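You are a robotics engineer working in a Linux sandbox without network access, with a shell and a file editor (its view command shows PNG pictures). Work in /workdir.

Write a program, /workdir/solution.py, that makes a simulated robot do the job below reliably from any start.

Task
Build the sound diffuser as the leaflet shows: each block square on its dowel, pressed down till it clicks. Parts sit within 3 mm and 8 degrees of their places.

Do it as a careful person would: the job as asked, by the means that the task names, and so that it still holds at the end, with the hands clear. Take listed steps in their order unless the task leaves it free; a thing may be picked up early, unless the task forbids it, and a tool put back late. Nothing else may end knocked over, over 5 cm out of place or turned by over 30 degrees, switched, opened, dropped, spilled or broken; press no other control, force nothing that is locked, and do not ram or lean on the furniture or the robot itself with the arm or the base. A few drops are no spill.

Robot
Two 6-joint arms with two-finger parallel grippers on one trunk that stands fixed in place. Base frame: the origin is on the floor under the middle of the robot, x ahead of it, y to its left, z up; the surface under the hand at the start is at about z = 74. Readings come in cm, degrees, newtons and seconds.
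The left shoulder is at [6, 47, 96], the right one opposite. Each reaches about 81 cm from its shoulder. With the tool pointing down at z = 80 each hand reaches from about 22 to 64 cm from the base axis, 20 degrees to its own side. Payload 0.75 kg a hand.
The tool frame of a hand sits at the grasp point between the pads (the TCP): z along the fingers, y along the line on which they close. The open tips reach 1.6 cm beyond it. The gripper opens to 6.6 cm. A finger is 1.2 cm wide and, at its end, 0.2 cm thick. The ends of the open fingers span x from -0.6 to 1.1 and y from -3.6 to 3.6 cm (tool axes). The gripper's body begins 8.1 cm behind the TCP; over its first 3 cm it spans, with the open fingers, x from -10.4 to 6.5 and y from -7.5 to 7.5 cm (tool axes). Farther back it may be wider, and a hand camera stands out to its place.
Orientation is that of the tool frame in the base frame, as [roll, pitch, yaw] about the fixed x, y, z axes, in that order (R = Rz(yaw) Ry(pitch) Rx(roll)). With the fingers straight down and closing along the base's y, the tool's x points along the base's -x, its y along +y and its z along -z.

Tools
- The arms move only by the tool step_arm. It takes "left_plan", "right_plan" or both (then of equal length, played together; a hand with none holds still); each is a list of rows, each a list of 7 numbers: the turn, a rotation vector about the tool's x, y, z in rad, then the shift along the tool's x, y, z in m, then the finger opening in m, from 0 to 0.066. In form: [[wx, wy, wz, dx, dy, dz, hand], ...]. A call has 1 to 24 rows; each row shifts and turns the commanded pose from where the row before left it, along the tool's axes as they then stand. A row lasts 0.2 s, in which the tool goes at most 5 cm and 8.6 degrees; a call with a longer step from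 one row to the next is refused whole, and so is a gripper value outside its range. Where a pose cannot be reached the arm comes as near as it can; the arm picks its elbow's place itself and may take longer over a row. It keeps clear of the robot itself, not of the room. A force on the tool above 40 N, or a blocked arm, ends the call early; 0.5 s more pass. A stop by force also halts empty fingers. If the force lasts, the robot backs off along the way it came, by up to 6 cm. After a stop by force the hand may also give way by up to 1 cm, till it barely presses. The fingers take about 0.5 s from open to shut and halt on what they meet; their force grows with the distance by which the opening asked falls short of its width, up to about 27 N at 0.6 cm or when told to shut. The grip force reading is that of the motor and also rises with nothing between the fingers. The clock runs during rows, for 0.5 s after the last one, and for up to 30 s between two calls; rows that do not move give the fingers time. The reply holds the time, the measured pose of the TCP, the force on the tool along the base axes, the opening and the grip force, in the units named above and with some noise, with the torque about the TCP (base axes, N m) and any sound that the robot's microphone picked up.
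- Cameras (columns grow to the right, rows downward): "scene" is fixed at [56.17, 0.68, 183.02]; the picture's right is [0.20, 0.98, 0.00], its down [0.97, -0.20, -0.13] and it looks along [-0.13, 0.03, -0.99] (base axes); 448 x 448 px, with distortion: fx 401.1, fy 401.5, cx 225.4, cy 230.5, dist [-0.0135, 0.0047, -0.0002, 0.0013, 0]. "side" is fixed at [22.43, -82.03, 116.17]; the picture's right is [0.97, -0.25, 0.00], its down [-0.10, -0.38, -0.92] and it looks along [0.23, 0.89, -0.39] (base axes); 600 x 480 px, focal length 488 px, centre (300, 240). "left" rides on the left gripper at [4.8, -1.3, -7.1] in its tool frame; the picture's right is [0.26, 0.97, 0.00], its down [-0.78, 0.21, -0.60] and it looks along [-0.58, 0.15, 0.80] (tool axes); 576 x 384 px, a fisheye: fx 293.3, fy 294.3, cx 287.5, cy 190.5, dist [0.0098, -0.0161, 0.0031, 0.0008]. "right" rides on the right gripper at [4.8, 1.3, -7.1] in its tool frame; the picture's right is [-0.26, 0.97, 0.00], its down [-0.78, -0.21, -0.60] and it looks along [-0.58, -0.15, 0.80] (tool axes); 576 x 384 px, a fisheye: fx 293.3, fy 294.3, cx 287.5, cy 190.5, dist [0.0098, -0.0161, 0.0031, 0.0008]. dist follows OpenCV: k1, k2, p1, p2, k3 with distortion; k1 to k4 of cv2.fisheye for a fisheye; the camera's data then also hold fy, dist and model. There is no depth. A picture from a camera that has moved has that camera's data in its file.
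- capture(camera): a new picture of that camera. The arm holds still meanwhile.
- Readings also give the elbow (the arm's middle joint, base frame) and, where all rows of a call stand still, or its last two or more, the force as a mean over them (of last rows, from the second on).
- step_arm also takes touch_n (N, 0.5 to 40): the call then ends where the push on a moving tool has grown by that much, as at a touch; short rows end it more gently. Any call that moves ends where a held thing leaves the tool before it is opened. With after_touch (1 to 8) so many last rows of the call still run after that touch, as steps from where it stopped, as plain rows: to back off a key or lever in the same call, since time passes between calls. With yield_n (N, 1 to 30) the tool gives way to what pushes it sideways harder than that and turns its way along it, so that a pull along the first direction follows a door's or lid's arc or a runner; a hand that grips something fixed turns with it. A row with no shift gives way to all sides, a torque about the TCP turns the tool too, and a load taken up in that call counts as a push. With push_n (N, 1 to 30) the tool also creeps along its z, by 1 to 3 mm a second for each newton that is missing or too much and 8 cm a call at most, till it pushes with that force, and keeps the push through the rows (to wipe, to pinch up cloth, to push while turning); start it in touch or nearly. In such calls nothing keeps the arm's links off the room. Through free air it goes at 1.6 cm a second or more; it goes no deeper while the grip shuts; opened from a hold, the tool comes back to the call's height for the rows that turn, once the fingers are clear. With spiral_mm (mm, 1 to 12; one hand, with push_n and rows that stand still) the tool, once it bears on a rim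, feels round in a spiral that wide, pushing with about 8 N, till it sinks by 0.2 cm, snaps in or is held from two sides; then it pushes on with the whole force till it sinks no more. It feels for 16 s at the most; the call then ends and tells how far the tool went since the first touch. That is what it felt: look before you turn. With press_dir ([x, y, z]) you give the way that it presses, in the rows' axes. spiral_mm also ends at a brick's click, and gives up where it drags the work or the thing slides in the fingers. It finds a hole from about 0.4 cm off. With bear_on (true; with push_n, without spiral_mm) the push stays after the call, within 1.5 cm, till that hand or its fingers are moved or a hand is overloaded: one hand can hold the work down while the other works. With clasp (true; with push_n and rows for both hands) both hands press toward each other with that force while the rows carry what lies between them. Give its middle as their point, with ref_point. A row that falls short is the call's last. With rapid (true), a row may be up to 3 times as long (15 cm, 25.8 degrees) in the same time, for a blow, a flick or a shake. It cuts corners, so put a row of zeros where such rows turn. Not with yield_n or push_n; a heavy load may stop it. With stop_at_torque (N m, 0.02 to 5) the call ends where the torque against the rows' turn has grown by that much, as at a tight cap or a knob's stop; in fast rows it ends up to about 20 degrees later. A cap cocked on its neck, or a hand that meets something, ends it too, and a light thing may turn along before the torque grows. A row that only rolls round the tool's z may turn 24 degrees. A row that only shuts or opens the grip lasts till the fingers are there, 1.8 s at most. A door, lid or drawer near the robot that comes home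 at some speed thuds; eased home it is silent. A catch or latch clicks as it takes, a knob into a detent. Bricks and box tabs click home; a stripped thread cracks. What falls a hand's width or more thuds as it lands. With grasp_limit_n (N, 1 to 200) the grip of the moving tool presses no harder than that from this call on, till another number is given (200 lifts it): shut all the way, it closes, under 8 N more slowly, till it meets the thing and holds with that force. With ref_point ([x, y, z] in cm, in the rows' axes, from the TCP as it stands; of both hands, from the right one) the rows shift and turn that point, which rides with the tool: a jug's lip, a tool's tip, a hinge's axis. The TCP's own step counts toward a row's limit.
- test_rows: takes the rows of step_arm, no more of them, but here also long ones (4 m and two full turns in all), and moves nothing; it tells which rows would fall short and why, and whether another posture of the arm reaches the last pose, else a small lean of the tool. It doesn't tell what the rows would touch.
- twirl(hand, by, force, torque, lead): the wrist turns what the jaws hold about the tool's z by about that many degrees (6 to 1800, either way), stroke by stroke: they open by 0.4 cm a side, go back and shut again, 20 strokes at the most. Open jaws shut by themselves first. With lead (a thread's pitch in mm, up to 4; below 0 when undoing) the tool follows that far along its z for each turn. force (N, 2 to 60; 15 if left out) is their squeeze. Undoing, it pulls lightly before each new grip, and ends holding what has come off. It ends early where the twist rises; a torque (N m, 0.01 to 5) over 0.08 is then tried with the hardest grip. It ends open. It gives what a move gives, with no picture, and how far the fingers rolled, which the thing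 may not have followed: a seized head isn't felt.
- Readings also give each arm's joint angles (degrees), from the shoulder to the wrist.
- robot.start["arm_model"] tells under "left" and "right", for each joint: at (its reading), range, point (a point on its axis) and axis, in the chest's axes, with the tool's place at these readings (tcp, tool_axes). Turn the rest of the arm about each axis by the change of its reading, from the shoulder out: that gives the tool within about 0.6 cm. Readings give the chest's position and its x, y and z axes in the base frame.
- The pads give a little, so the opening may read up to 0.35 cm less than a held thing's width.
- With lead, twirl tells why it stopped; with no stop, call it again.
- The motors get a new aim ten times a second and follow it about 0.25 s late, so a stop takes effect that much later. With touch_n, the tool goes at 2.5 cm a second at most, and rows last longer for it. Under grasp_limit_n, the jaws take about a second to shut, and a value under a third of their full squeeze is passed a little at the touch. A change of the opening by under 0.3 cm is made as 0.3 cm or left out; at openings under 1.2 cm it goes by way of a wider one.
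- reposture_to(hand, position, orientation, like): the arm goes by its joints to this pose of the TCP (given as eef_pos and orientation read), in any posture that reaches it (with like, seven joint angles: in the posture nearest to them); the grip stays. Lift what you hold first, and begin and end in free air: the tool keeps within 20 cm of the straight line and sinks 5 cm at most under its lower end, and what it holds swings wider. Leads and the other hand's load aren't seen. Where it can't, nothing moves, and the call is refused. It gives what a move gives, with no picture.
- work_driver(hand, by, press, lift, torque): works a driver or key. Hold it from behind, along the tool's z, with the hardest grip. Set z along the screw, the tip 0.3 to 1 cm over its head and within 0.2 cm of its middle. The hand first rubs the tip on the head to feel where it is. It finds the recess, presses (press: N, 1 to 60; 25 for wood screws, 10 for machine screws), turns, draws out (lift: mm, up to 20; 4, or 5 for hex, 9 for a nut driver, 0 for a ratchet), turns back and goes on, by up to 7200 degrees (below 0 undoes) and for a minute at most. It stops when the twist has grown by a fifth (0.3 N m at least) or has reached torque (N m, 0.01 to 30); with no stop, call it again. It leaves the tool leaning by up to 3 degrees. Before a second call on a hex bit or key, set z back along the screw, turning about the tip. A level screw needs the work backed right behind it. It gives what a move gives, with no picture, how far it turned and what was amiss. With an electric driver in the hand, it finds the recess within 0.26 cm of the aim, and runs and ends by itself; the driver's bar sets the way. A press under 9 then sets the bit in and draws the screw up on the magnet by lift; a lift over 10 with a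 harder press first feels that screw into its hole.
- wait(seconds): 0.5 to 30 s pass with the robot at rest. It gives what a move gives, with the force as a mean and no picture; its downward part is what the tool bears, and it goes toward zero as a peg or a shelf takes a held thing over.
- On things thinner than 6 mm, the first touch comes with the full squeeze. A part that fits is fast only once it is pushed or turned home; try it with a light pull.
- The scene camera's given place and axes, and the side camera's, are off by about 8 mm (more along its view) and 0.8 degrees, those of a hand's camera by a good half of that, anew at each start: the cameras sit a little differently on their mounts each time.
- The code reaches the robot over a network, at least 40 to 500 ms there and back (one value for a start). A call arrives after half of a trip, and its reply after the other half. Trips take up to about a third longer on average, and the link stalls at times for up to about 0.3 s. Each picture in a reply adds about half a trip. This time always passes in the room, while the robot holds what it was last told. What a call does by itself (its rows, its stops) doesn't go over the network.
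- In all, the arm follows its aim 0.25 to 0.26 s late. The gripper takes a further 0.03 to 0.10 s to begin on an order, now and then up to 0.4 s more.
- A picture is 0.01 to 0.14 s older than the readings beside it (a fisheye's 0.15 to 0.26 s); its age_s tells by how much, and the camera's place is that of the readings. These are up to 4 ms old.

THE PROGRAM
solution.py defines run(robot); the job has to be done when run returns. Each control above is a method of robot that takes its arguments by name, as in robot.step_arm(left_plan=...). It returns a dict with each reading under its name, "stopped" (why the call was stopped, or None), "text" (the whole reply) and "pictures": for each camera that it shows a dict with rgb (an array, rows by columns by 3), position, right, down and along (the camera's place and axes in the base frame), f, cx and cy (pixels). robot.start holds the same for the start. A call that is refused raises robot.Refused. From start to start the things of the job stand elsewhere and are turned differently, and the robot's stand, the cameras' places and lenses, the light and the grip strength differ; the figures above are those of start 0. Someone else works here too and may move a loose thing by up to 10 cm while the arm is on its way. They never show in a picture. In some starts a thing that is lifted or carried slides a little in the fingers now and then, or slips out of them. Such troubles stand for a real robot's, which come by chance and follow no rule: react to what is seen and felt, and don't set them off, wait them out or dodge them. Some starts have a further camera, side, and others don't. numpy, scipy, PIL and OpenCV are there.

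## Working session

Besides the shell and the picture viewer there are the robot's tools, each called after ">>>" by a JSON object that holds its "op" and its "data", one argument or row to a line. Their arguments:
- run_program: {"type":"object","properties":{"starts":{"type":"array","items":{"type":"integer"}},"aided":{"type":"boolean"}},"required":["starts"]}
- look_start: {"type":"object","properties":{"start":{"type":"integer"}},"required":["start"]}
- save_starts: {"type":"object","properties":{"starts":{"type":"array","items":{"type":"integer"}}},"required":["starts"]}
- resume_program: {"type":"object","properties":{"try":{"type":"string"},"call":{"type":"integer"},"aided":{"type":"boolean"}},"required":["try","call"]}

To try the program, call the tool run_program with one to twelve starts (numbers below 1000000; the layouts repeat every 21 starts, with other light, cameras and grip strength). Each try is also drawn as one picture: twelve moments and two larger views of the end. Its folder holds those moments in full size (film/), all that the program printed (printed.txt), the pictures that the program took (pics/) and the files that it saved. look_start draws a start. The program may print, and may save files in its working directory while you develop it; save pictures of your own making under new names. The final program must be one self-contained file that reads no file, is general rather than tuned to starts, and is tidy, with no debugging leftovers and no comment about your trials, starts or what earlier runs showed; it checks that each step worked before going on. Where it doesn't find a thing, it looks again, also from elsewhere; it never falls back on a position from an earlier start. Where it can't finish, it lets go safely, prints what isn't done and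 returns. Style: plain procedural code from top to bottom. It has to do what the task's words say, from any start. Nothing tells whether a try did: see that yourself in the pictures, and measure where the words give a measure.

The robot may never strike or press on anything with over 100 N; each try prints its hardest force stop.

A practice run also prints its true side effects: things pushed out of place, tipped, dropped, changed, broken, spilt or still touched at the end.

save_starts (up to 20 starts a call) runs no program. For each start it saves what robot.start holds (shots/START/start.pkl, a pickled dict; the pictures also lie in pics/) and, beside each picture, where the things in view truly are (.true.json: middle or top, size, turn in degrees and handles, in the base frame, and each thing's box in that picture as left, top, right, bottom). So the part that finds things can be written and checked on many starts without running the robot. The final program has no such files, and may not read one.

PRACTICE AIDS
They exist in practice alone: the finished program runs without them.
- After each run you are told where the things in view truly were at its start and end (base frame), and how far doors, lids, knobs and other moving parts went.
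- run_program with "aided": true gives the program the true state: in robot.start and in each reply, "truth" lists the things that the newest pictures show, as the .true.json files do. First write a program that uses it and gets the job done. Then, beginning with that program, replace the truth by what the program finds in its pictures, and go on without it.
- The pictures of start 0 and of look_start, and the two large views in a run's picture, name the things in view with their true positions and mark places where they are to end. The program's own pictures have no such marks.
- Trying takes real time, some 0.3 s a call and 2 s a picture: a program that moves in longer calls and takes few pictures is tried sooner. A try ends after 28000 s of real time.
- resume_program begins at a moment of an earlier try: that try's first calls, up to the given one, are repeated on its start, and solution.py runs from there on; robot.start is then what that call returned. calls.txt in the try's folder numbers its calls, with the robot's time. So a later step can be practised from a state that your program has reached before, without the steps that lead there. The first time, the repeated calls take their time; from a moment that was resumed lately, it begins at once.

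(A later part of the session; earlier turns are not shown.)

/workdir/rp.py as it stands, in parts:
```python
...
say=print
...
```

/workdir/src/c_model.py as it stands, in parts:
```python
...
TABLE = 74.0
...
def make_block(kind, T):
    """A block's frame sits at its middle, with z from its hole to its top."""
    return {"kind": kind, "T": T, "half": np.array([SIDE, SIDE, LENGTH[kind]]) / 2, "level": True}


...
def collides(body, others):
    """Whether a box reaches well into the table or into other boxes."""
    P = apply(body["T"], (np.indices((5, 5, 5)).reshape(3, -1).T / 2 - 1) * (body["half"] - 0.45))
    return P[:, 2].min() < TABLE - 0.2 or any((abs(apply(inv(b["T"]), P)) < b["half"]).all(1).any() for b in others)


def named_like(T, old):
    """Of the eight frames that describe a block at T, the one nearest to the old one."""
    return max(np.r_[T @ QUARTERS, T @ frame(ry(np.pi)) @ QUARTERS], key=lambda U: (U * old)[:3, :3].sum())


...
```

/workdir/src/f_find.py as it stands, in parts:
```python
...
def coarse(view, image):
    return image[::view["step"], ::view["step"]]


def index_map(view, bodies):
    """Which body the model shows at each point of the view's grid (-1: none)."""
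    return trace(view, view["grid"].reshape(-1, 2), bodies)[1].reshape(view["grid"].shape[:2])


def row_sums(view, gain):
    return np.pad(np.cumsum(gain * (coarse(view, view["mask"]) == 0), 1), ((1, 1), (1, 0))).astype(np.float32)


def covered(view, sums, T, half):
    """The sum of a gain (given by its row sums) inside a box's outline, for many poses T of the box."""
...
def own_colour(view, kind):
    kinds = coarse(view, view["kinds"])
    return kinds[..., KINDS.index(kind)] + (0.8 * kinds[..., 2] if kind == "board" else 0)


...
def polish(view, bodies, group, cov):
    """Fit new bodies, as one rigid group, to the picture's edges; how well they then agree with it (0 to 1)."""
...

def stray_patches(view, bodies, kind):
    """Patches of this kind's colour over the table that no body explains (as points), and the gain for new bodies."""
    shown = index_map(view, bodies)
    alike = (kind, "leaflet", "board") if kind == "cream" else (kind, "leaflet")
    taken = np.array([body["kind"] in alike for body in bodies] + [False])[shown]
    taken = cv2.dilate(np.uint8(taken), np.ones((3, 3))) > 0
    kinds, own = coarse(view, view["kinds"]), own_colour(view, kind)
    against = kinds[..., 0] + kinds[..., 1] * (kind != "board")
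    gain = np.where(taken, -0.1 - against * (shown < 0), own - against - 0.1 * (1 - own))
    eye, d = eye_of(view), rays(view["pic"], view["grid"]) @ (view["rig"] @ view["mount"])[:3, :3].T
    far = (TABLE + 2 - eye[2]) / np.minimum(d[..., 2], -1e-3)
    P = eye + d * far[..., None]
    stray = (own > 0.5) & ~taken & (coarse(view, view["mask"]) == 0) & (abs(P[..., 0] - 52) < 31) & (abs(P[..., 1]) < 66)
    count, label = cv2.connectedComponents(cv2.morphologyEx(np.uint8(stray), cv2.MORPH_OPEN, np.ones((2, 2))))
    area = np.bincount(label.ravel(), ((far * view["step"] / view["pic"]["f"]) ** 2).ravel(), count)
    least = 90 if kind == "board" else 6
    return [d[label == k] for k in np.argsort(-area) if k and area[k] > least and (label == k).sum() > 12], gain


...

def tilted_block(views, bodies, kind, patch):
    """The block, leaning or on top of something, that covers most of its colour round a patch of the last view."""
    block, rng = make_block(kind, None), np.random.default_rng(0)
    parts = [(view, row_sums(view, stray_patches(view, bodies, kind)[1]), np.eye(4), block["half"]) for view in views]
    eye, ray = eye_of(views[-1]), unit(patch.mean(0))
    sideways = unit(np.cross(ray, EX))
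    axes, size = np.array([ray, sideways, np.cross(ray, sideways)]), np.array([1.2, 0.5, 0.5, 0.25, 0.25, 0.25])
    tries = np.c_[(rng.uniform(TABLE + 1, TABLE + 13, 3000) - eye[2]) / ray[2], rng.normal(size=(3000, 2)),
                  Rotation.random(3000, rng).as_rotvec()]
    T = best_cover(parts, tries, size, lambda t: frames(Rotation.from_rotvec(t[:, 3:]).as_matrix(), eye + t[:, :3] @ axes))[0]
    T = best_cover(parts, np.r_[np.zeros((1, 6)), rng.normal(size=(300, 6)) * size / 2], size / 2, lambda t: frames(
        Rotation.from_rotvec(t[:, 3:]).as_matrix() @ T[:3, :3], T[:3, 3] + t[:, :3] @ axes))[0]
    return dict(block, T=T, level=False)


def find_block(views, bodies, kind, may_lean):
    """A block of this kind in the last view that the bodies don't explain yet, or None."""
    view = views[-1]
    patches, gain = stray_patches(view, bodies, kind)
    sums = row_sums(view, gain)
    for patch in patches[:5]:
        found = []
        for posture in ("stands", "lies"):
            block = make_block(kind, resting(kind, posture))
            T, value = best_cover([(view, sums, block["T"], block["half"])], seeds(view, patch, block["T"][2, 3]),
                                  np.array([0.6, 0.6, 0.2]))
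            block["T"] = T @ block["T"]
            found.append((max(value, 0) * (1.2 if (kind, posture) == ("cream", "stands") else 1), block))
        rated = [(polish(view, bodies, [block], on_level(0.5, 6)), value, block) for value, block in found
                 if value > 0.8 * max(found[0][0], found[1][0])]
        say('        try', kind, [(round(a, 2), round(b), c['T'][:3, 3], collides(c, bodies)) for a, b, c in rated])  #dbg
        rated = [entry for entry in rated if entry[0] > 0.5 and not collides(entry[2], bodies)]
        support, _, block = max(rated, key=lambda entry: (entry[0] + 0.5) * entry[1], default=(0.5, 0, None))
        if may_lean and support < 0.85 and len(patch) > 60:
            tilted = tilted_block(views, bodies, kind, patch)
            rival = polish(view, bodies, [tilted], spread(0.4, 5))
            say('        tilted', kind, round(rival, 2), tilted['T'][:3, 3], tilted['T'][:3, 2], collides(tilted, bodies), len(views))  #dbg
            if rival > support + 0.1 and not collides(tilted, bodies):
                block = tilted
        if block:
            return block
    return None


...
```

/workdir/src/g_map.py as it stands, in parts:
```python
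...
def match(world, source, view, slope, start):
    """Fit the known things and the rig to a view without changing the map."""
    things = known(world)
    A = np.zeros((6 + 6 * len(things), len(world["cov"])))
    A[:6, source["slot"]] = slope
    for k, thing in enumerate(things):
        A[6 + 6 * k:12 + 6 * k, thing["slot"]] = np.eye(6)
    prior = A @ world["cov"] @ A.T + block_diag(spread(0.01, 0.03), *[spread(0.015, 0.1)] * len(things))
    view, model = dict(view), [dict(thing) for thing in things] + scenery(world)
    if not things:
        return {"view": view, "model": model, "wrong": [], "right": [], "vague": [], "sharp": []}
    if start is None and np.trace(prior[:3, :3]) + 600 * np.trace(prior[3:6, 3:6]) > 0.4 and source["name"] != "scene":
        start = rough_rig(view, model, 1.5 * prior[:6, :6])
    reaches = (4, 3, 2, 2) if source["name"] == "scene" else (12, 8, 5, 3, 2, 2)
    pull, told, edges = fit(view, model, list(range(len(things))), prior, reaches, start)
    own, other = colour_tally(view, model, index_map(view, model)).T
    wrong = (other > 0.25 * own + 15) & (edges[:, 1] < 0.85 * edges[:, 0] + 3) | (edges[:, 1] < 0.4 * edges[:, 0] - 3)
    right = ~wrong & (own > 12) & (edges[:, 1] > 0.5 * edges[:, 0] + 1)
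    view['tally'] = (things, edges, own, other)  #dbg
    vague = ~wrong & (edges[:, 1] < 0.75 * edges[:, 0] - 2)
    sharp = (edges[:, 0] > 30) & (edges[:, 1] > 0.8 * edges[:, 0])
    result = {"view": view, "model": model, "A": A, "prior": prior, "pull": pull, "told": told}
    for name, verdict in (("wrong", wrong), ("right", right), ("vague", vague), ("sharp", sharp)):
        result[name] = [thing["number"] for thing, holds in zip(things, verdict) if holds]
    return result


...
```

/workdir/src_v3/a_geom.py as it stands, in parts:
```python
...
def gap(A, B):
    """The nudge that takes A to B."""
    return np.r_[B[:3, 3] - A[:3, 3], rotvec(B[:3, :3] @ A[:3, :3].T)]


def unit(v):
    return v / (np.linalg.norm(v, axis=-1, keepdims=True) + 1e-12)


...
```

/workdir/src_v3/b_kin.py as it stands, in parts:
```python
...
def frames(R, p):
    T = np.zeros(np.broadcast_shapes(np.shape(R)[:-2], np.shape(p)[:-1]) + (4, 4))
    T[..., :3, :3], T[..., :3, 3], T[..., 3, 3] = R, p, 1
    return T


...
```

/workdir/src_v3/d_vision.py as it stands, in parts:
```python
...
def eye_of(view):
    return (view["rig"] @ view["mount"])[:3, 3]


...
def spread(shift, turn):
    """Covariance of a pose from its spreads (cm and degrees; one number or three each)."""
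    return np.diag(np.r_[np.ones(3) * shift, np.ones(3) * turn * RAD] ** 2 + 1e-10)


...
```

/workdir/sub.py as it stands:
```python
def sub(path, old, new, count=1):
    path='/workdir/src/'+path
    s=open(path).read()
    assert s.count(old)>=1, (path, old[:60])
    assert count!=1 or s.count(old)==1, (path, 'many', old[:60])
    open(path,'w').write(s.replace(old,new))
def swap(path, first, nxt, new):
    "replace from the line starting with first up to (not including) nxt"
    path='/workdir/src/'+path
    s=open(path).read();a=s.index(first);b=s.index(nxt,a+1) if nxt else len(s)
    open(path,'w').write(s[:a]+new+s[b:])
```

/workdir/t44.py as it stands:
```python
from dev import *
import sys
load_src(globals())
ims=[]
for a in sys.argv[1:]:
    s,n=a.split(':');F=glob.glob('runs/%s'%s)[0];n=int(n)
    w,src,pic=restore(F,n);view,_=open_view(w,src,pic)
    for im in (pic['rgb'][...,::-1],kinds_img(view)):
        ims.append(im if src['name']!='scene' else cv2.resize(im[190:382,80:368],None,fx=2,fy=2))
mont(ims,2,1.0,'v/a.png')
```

View /workdir/v/a.png

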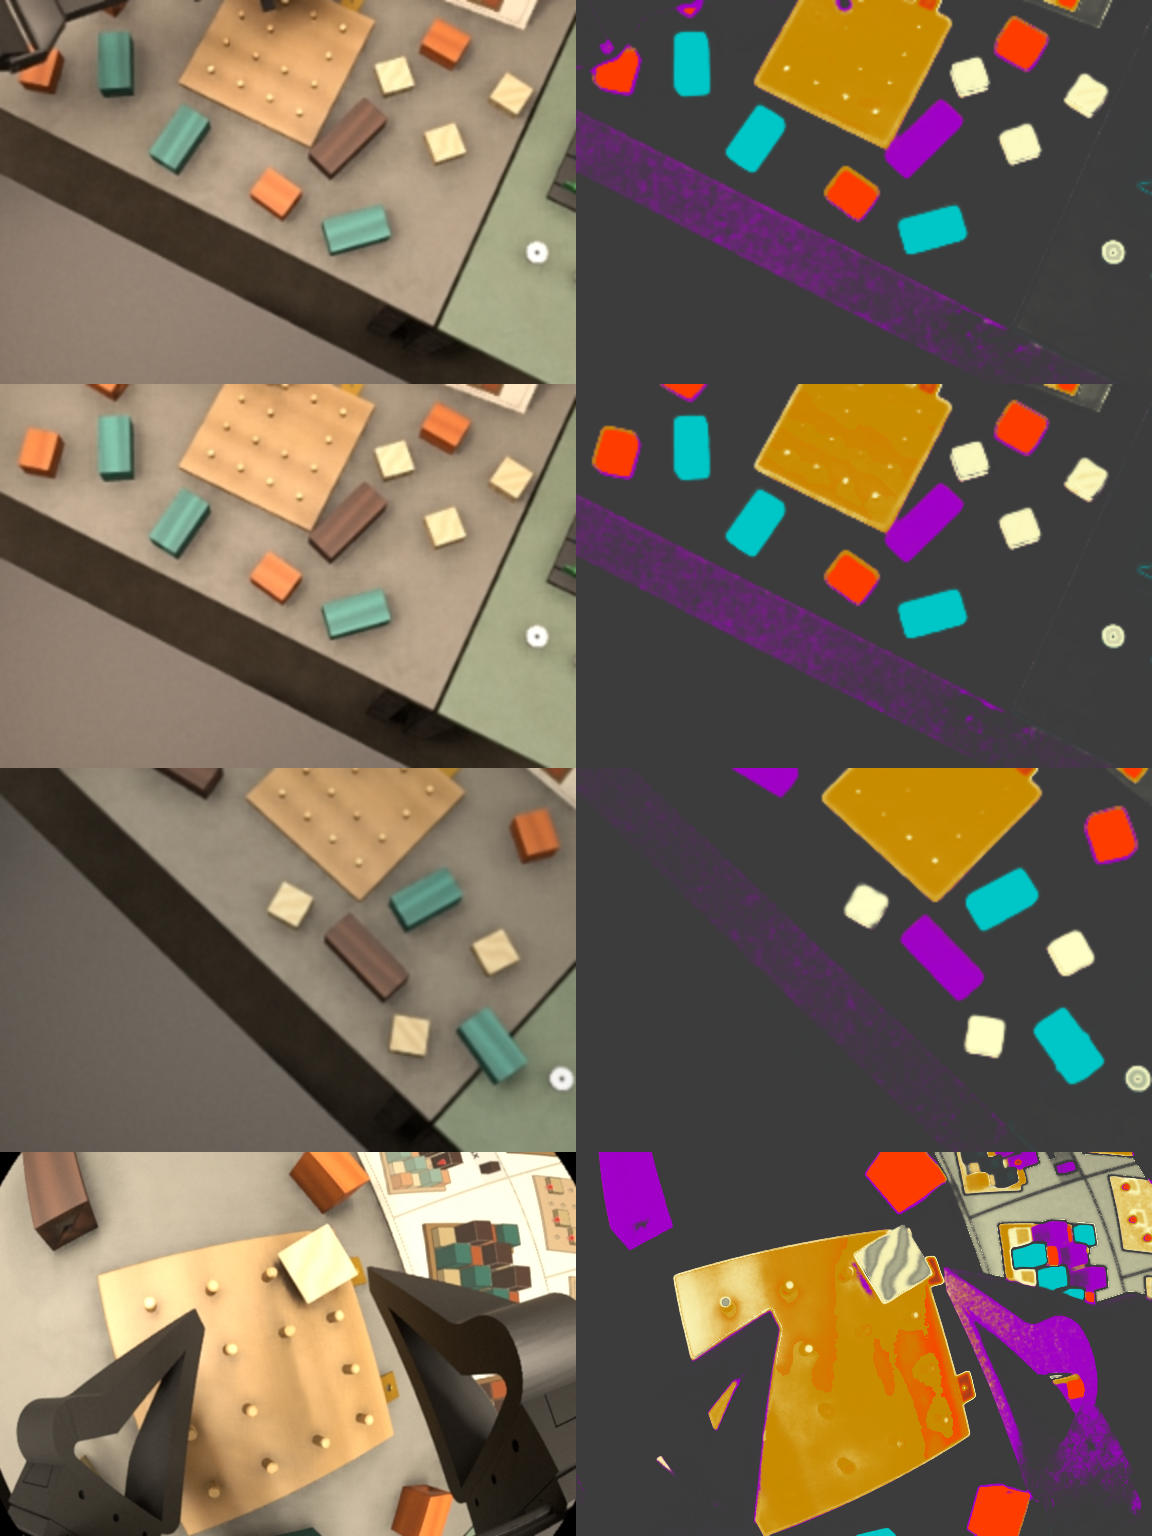

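```bash
cd /workdir && cp -r src src_v4 && python3 - <<'E'
from sub import *
swap('f_find.py','def stray_patches','    eye, d = eye_of(view), rays','''def stray_patches(view, bodies, kind, anywhere=False):
    """Patches of this kind's colour that no body explains (as rays), and the gain for new bodies.

    Glare makes the board look like a cream block, so there one is sought only on request."""
    shown = index_map(view, bodies)
    names = np.array([body["kind"] for body in bodies] + [""])[shown]
    alike = (kind, "leaflet", "board") if kind == "cream" and not anywhere else (kind, "leaflet")
    taken = cv2.dilate(np.uint8(np.isin(names, alike)), np.ones((3, 3))) > 0
    kinds = coarse(view, view["kinds"])
    white = kinds[..., 0] * (kind == "cream") * (names == "board") * (coarse(view, view["light"]) > 0.3)
    own, against = own_colour(view, kind) + white, kinds[..., 0] - white + kinds[..., 1] * (kind != "board")
    gain = np.where(taken, -0.1 - against * (shown < 0), own - against - 0.1 * (1 - own))
''')
sub('f_find.py','stray_patches(view, bodies, kind)[1]), np.eye(4)','stray_patches(view, bodies, kind, True)[1]), np.eye(4)')
sub('f_find.py','patches, gain = stray_patches(view, bodies, kind)\n','patches, gain = stray_patches(view, bodies, kind, may_lean)\n')
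sub('g_map.py','''    wrong = (other > 0.25 * own + 15) & (edges[:, 1] < 0.85 * edges[:, 0] + 3) | (edges[:, 1] < 0.4 * edges[:, 0] - 3)
''','''    stray, few = (15, 3) if source["name"] == "scene" else (50, 5)
    wrong = (other > 0.25 * own + stray) & (edges[:, 1] < 0.85 * edges[:, 0] + 3) | (edges[:, 1] < 0.4 * edges[:, 0] - few)
''')
E
python3 rp.py runs/017_start124 13 18 | cut -c1-220
```

```text
[13] scene 0.5s lost ['cream'] wrong [] vague []
        try cream []
        try cream []
[14] scene 0.5s lost ['cream'] wrong [] vague []
        try cream [(np.float64(0.48), 358, array([55.05, 18.75, 75.25]), True), (np.float64(0.39), 305, array([54.58, 18.43, 76.  ]), True)]
        tilted cream 0.67 [53.47 18.03 77.43] [ 0.5  -0.72 -0.48] True 3
        try cream [(np.float64(0.36), 120, array([41.07, 18.24, 75.25]), True), (np.float64(0.73), 106, array([40.58, 18.35, 76.  ]), True)]
        tilted cream 0.0 [40.21 19.17 72.34] [-0.98  0.12 -0.18] True 3
[15] right 2.0s lost ['cream'] wrong [] vague []
[16] left 0.6s lost ['cream'] wrong [] vague []
        try cream [(np.float64(0.45), 160, array([55.51, 18.02, 75.25]), True), (np.float64(0.31), 136, array([54.68, 18.1 , 76.  ]), True)]
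        tilted cream 0.73 [53.46 17.9  77.59] [-0.46  0.82  0.34] False 4
[17] left 1.3s lost [] wrong [] vague []
    #11 cream [53.49 17.91 77.54] [-0.46  0.83  0.32] level False sure False hole 0.0 | truth [53.6, 18.0, 77.3] 34 -74.0
[18] right 0.4s lost [] wrong [] vague []
    #11 cream [53.61 18.03 77.46] [-0.47  0.82  0.32] level False sure False hole 0.0 | truth [53.6, 18.0, 77.3] 34 -74.0
```

View /workdir/v/a.png

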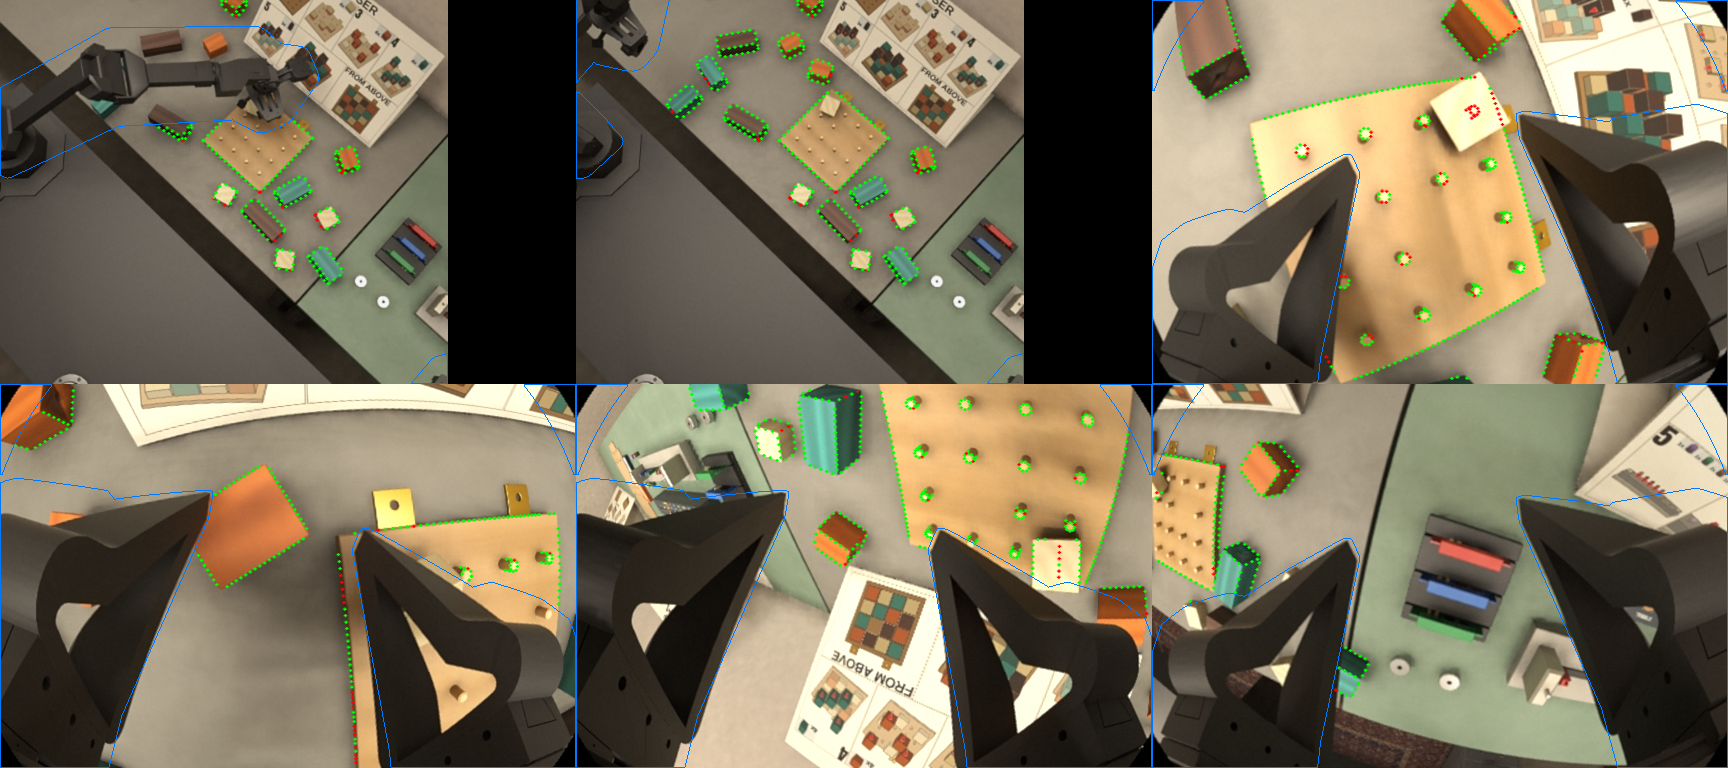

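```bash
cd /workdir && python3 - <<'E'
from sub import *
swap('f_find.py','def tilted_block','def find_block','''def tilted_block(views, bodies, kind, patch):
    """The block, leaning or on top of something, that best explains a patch of the last view, and its support."""
    block, rng = make_block(kind, None), np.random.default_rng(0)
    sums = [row_sums(view, stray_patches(view, bodies, kind, True)[1]) for view in views]
    eye, ray = eye_of(views[-1]), unit(patch.mean(0))
    T = frames(Rotation.random(3000, rng).as_matrix(),
               eye + np.outer(rng.uniform(TABLE + 1, TABLE + 13, 3000) - eye[2], ray / ray[2]) + rng.normal(size=(3000, 3)))
    value = sum(covered(view, s, T, block["half"]) for view, s in zip(views, sums))
    T = T[np.argsort(-value)[:30]]
    for k in range(10):
        d = rng.normal(size=(30, len(T), 7)) * 0.75 ** k * (np.arange(30) > 0)[:, None, None]
        U = frames(Rotation.from_rotvec(0.25 * d[..., :3].reshape(-1, 3)).as_matrix().reshape(30, -1, 3, 3) @ T[:, :3, :3],
                   T[:, :3, 3] + 0.4 * d[..., 3:6] + d[..., 6:] * ray)
        value = sum(covered(view, s, U.reshape(-1, 4, 4), block["half"]) for view, s in zip(views, sums)).reshape(30, -1)
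        T, value = U[value.argmax(0), np.arange(len(T))], value.max(0)
    tried, best = [], (0.0, 0.0, None)
    for k in np.argsort(-value):
        if len(tried) < 8 and all(np.linalg.norm(gap(U, named_like(T[k], U))[3:]) > 0.2 for U in tried):
            tried.append(T[k])
            rival = dict(block, T=T[k], level=False)
            support = polish(views[-1], bodies, [rival], spread(0.4, 5)) * (not collides(rival, bodies))
            say('          rival', round(support, 2), round(value[k]), rival['T'][:3, 3], rival['T'][:3, 2])  #dbg
            best = max(best, (support + value[k] / abs(value.max()), support, rival), key=lambda entry: entry[0])
    return best[1:]


''')
sub('f_find.py','''            tilted = tilted_block(views, bodies, kind, patch)
            rival = polish(view, bodies, [tilted], spread(0.4, 5))
            say('        tilted', kind, round(rival, 2), tilted['T'][:3, 3], tilted['T'][:3, 2], collides(tilted, bodies), len(views))  #dbg
            if rival > support + 0.1 and not collides(tilted, bodies):
                block = tilted
''','''            rival, tilted = tilted_block(views, bodies, kind, patch)
            say('        tilted', kind, round(rival, 2), len(views))  #dbg
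            block = tilted if rival > support + 0.1 else block
''')
E
python3 rp.py runs/017_start124 13 18 | cut -c1-220;  python3 rp.py runs/017_start123 14 18 | cut -c1-220
```

```text
[13] scene 0.5s lost ['cream'] wrong [] vague []
        try cream []
        try cream []
[14] scene 0.5s lost ['cream'] wrong [] vague []
        try cream [(np.float64(0.48), 358, array([55.05, 18.75, 75.25]), True), (np.float64(0.39), 305, array([54.58, 18.43, 76.  ]), True)]
          rival 0.0 371 [53.98 18.2  76.72] [ 0.34  0.32 -0.89]
          rival 0.0 370 [53.5  18.04 77.38] [ 0.5  -0.72 -0.48]
          rival 1.0 367 [53.55 18.04 77.55] [ 0.54  0.29 -0.79]
          rival 0.66 367 [53.72 18.13 77.05] [ 0.94  0.34 -0.01]
          rival 0.69 365 [53.69 18.05 77.45] [-0.37 -0.06 -0.93]
          rival 0.0 364 [53.7  17.9  77.09] [ 0.03  0.89 -0.45]
          rival 0.67 364 [53.6  18.06 77.6 ] [ 0.57 -0.71 -0.42]
          rival 0.0 357 [54.18 18.27 76.62] [ 0.67  0.42 -0.61]
        tilted cream 1.0 3
[15] right 2.2s lost [] wrong [] vague []
    #11 cream [53.55 18.03 77.52] [-0.53 -0.27  0.8 ] level False sure True hole 1.0 | truth [53.6, 18.0, 77.3] 34 -74.0
[16] left 0.7s lost [] wrong [] vague [0]
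    #11 cream [53.41 18.07 77.53] [-0.56 -0.25  0.79] level False sure True hole 1.0 | truth [53.6, 18.0, 77.3] 34 -74.0
[17] left 0.4s lost [] wrong [] vague []
    #11 cream [53.42 18.06 77.63] [-0.55 -0.28  0.79] level False sure True hole 1.0 | truth [53.6, 18.0, 77.3] 34 -74.0
[18] right 0.4s lost [] wrong [] vague []
    #11 cream [53.51 18.16 77.58] [-0.54 -0.27  0.79] level False sure True hole 1.0 | truth [53.6, 18.0, 77.3] 34 -74.0
        try cream []
[14] scene 0.5s lost ['cream'] wrong [] vague []
        try cream []
[15] scene 0.5s lost ['cream'] wrong [] vague []
        try cream []
          rival 0.0 10 [56.75 17.06 74.41] [0.89 0.35 0.3 ]
          rival 0.0 5 [55.93 17.1  76.31] [0.86 0.49 0.14]
          rival 0.0 5 [56.03 17.6  75.68] [0.82 0.52 0.23]
          rival 0.0 4 [55.78 17.   77.09] [-0.86 -0.48 -0.15]
          rival 0.0 4 [55.88 16.96 76.87] [0.86 0.49 0.13]
          rival 0.0 2 [55.93 17.6  76.63] [0.83 0.48 0.28]
          rival 0.0 0 [56.93 17.1  74.19] [0.94 0.17 0.29]
          rival 0.0 -5 [56.94 17.69 71.46] [-0.69 -0.65 -0.33]
        tilted cream 0.0 3
[16] left 1.4s lost ['cream'] wrong [] vague []
        try cream [(np.float64(0.0), 218, array([48.11,  5.42, 75.25]), True), (np.float64(0.07), 177, array([47.53,  4.74, 76.  ]), True)]
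          rival 0.23 171 [50.38 -1.88 87.94] [ 0.01 -0.93 -0.36]
          rival 0.42 154 [50.47 -2.19 87.71] [-0.01  0.91  0.42]
          rival 0.18 133 [50.37 -2.33 87.52] [-0.24  0.86  0.45]
          rival 0.19 125 [50.04 -2.15 87.35] [ 0.15 -0.88 -0.44]
          rival 0.0 83 [50.48 -1.47 86.72] [-0.83  0.52 -0.21]
          rival 0.17 76 [50.42 -1.55 87.12] [-0.95  0.32 -0.03]
          rival 0.0 74 [49.94 -2.76 87.55] [-0.84  0.43  0.34]
          rival 0.24 70 [49.84 -1.83 87.52] [-0.67  0.72 -0.21]
        tilted cream 0.42 4
[17] right 2.0s lost ['cream'] wrong [] vague []
[18] left 0.4s lost ['cream'] wrong [] vague []
```

```bash
cd /workdir && python3 t44.py 017_start123:16 017_start123:18 017_start123:20 017_start123:21
```

```text
(no output)
```

View /workdir/v/a.png

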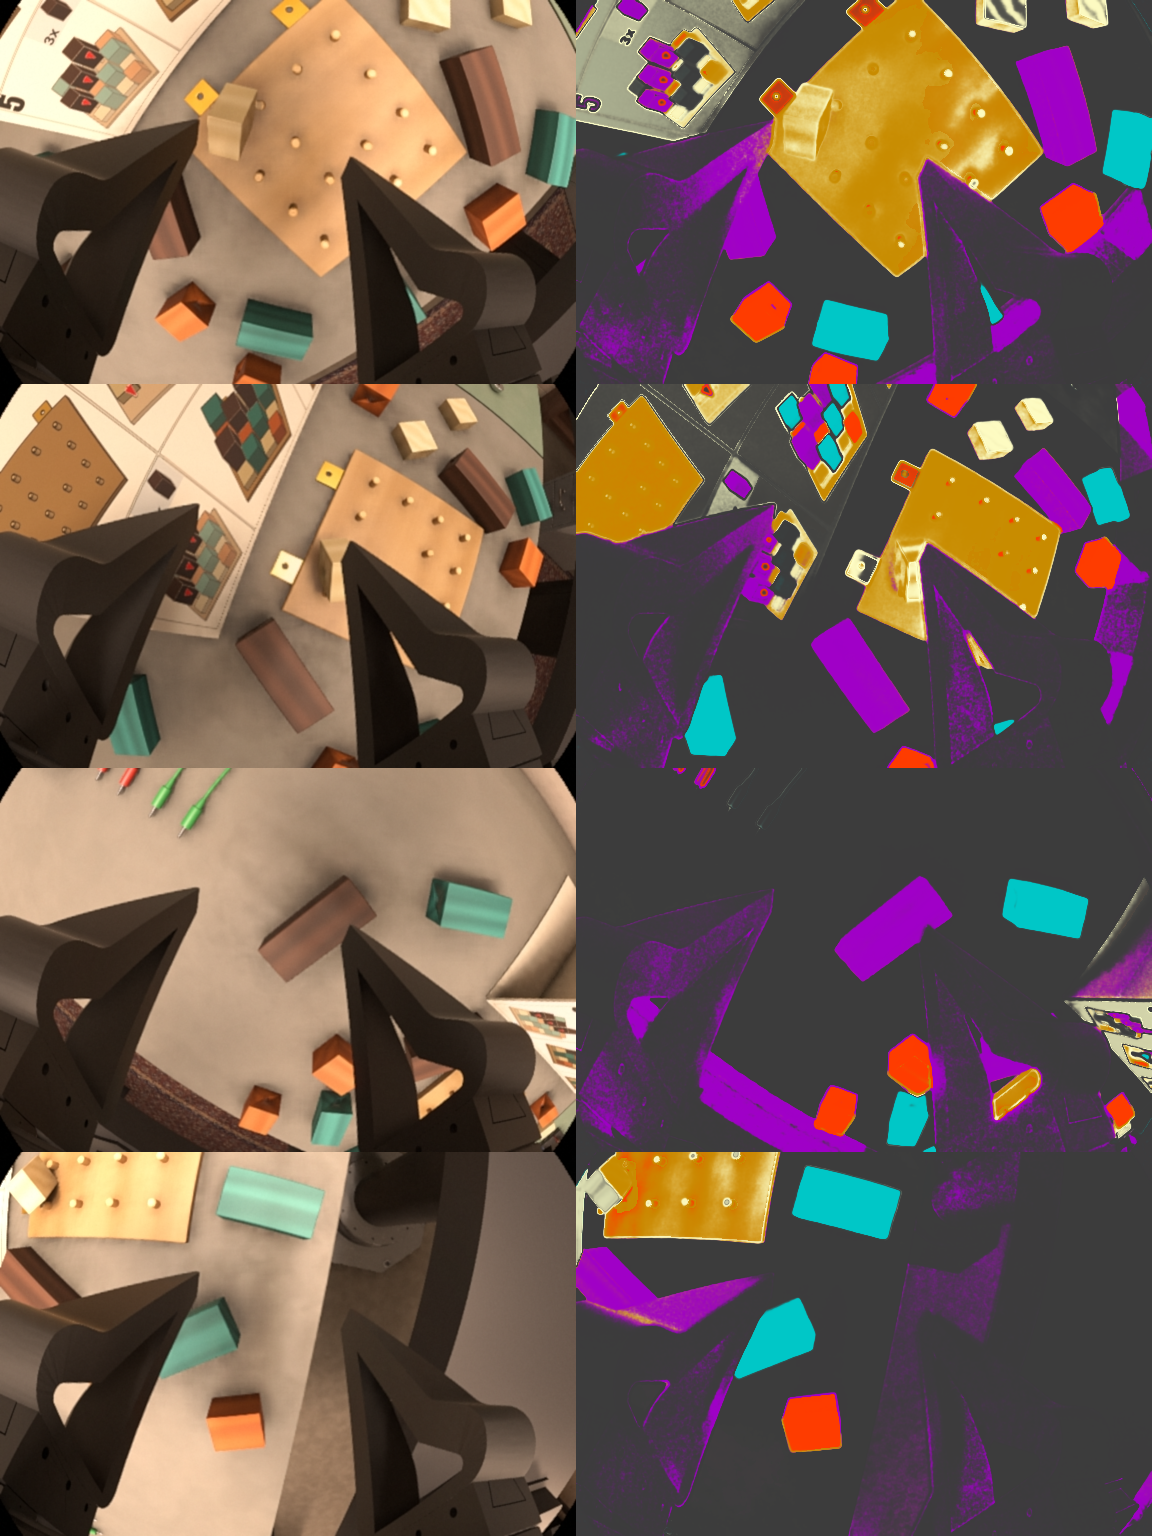

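```bash
cd /workdir && python3 - <<'E'
from sub import *
sub('f_find.py','''    own, against = own_colour(view, kind) + white, kinds[..., 0] - white + kinds[..., 1] * (kind != "board")
''','''    own = own_colour(view, kind) + white
    against = kinds[..., 0] - white + kinds[..., 1] * {"board": 0, "cream": 0.45}.get(kind, 1)
''')
sub('f_find.py','''    stray = (own > 0.5) & ~taken & (coarse(view, view["mask"]) == 0) & (abs(P[..., 0] - 52) < 31) & (abs(P[..., 1]) < 66)
''','''    stray = (own > 0.35) & (gain > 0) & (coarse(view, view["mask"]) == 0) & (abs(P[..., :2] - [52, 0]) < [31, 66]).all(-1)
''')
E
python3 rp.py runs/017_start123 14 18 | cut -c1-220; python3 rp.py runs/017_start127 13 17 | cut -c1-220; python3 rp.py runs/017_start128 19 23 | cut -c1-220
```

```text
        try cream []
[14] scene 0.9s lost ['cream'] wrong [] vague []
        try cream []
[15] scene 1.1s lost ['cream'] wrong [] vague []
        try cream [(np.float64(0.36), 54, array([56.2 , 16.59, 76.  ]), True)]
          rival 0.92 89 [55.51 16.82 77.91] [0.85 0.52 0.01]
          rival 0.61 89 [55.46 16.82 78.27] [-0.86 -0.52 -0.04]
          rival 0.71 82 [55.46 16.49 79.18] [-0.85 -0.52 -0.04]
        tilted cream 0.92 3
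[16] left 3.2s lost [] wrong [] vague [2]
    #2 cream [55.65 16.92 77.72] [0.86 0.5  0.1 ] level False sure False hole 0.0 | truth [55.0, 16.2, 78.0] 90 121.0
[17] right 1.9s lost [] wrong [] vague []
    #2 cream [55.55 16.78 77.72] [0.86 0.5  0.1 ] level False sure False hole 0.0 | truth [55.0, 16.2, 78.0] 90 121.0
[18] left 1.0s lost ['cream'] wrong [] vague []
[13] scene 0.8s lost ['cream'] wrong [] vague []
[14] scene 0.8s lost ['cream'] wrong [] vague []
        try cream [(np.float64(0.7), 276, array([44.09, -2.04, 75.25]), True)]
          rival 0.41 273 [44.15 -1.57 77.58] [-0.11  0.51 -0.85]
          rival 0.66 272 [44.07 -1.71 77.3 ] [ 0.2  -0.68  0.71]
          rival 0.62 271 [44.29 -1.57 77.26] [ 0.13 -0.26  0.96]
          rival 0.0 268 [44.1  -1.78 76.97] [-0.11  0.85  0.51]
          rival 0.26 267 [44.07 -1.88 77.75] [-0.5   0.28 -0.82]
          rival 0.64 267 [43.81 -1.84 77.33] [-0.53  0.1  -0.84]
          rival 0.9 267 [44.27 -1.88 76.73] [ 0.01 -0.02 -1.  ]
          rival 0.0 265 [44.11 -2.09 77.41] [ 0.7  -0.37  0.61]
        tilted cream 0.9 3
[15] left 2.4s lost [] wrong [] vague []
    #12 cream [44.23 -1.89 76.46] [-0.01  0.01  1.  ] level False sure True hole 0.0 | truth [44.6, -2.2, 76.6] 0 -78.0
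[16] left 0.8s lost [] wrong [] vague []
    #12 cream [44.28 -1.86 76.54] [ 0. -0.  1.] level False sure True hole 1.0 | truth [44.6, -2.2, 76.6] 0 -78.0
[17] left 0.7s lost [] wrong [] vague []
    #12 cream [44.4  -2.02 76.54] [-0.  0.  1.] level False sure True hole 1.0 | truth [44.6, -2.2, 76.6] 0 -78.0
[19] scene 0.7s lost ['cream'] wrong [] vague []
        try cream []
[20] scene 0.9s lost ['cream'] wrong [] vague []
        try cream [(np.float64(0.25), 228, array([54.19,  5.99, 75.25]), True), (np.float64(0.56), 207, array([54.63,  6.27, 76.  ]), True)]
          rival 0.62 254 [54.14  6.77 79.93] [-0.24  0.94 -0.25]
          rival 0.95 252 [54.52  6.57 77.55] [-0.28  0.96 -0.03]
          rival 0.78 249 [54.24  6.44 77.32] [-0.24  0.97 -0.04]
          rival 0.58 248 [53.72  6.44 78.88] [-0.22  0.95 -0.22]
          rival 0.62 247 [53.9   6.44 78.06] [ 0.23 -0.97  0.05]
          rival 0.53 241 [54.59  6.18 77.73] [ 0.29 -0.92  0.27]
          rival 0.36 213 [54.23  6.94 77.3 ] [0.7  0.24 0.67]
          rival 0.17 212 [54.58  6.3  76.69] [-0.15  0.08  0.99]
        tilted cream 0.95 3
[21] left 3.0s lost [] wrong [] vague []
    #14 cream [54.56  6.52 77.09] [ 0.26 -0.97  0.02] level False sure False hole 0.0 | truth [54.1, 6.6, 77.2] 90 126.0
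[22] left 1.6s lost [] wrong [] vague []
    #14 cream [54.56  6.54 77.12] [ 0.26 -0.97  0.01] level False sure True hole 0.0 | truth [54.1, 6.6, 77.2] 90 126.0
[23] left 1.7s lost [] wrong [] vague []
    #14 cream [54.58  6.55 77.11] [ 0.26 -0.97  0.01] level False sure True hole 0.0 | truth [54.1, 6.6, 77.2] 90 126.0
```

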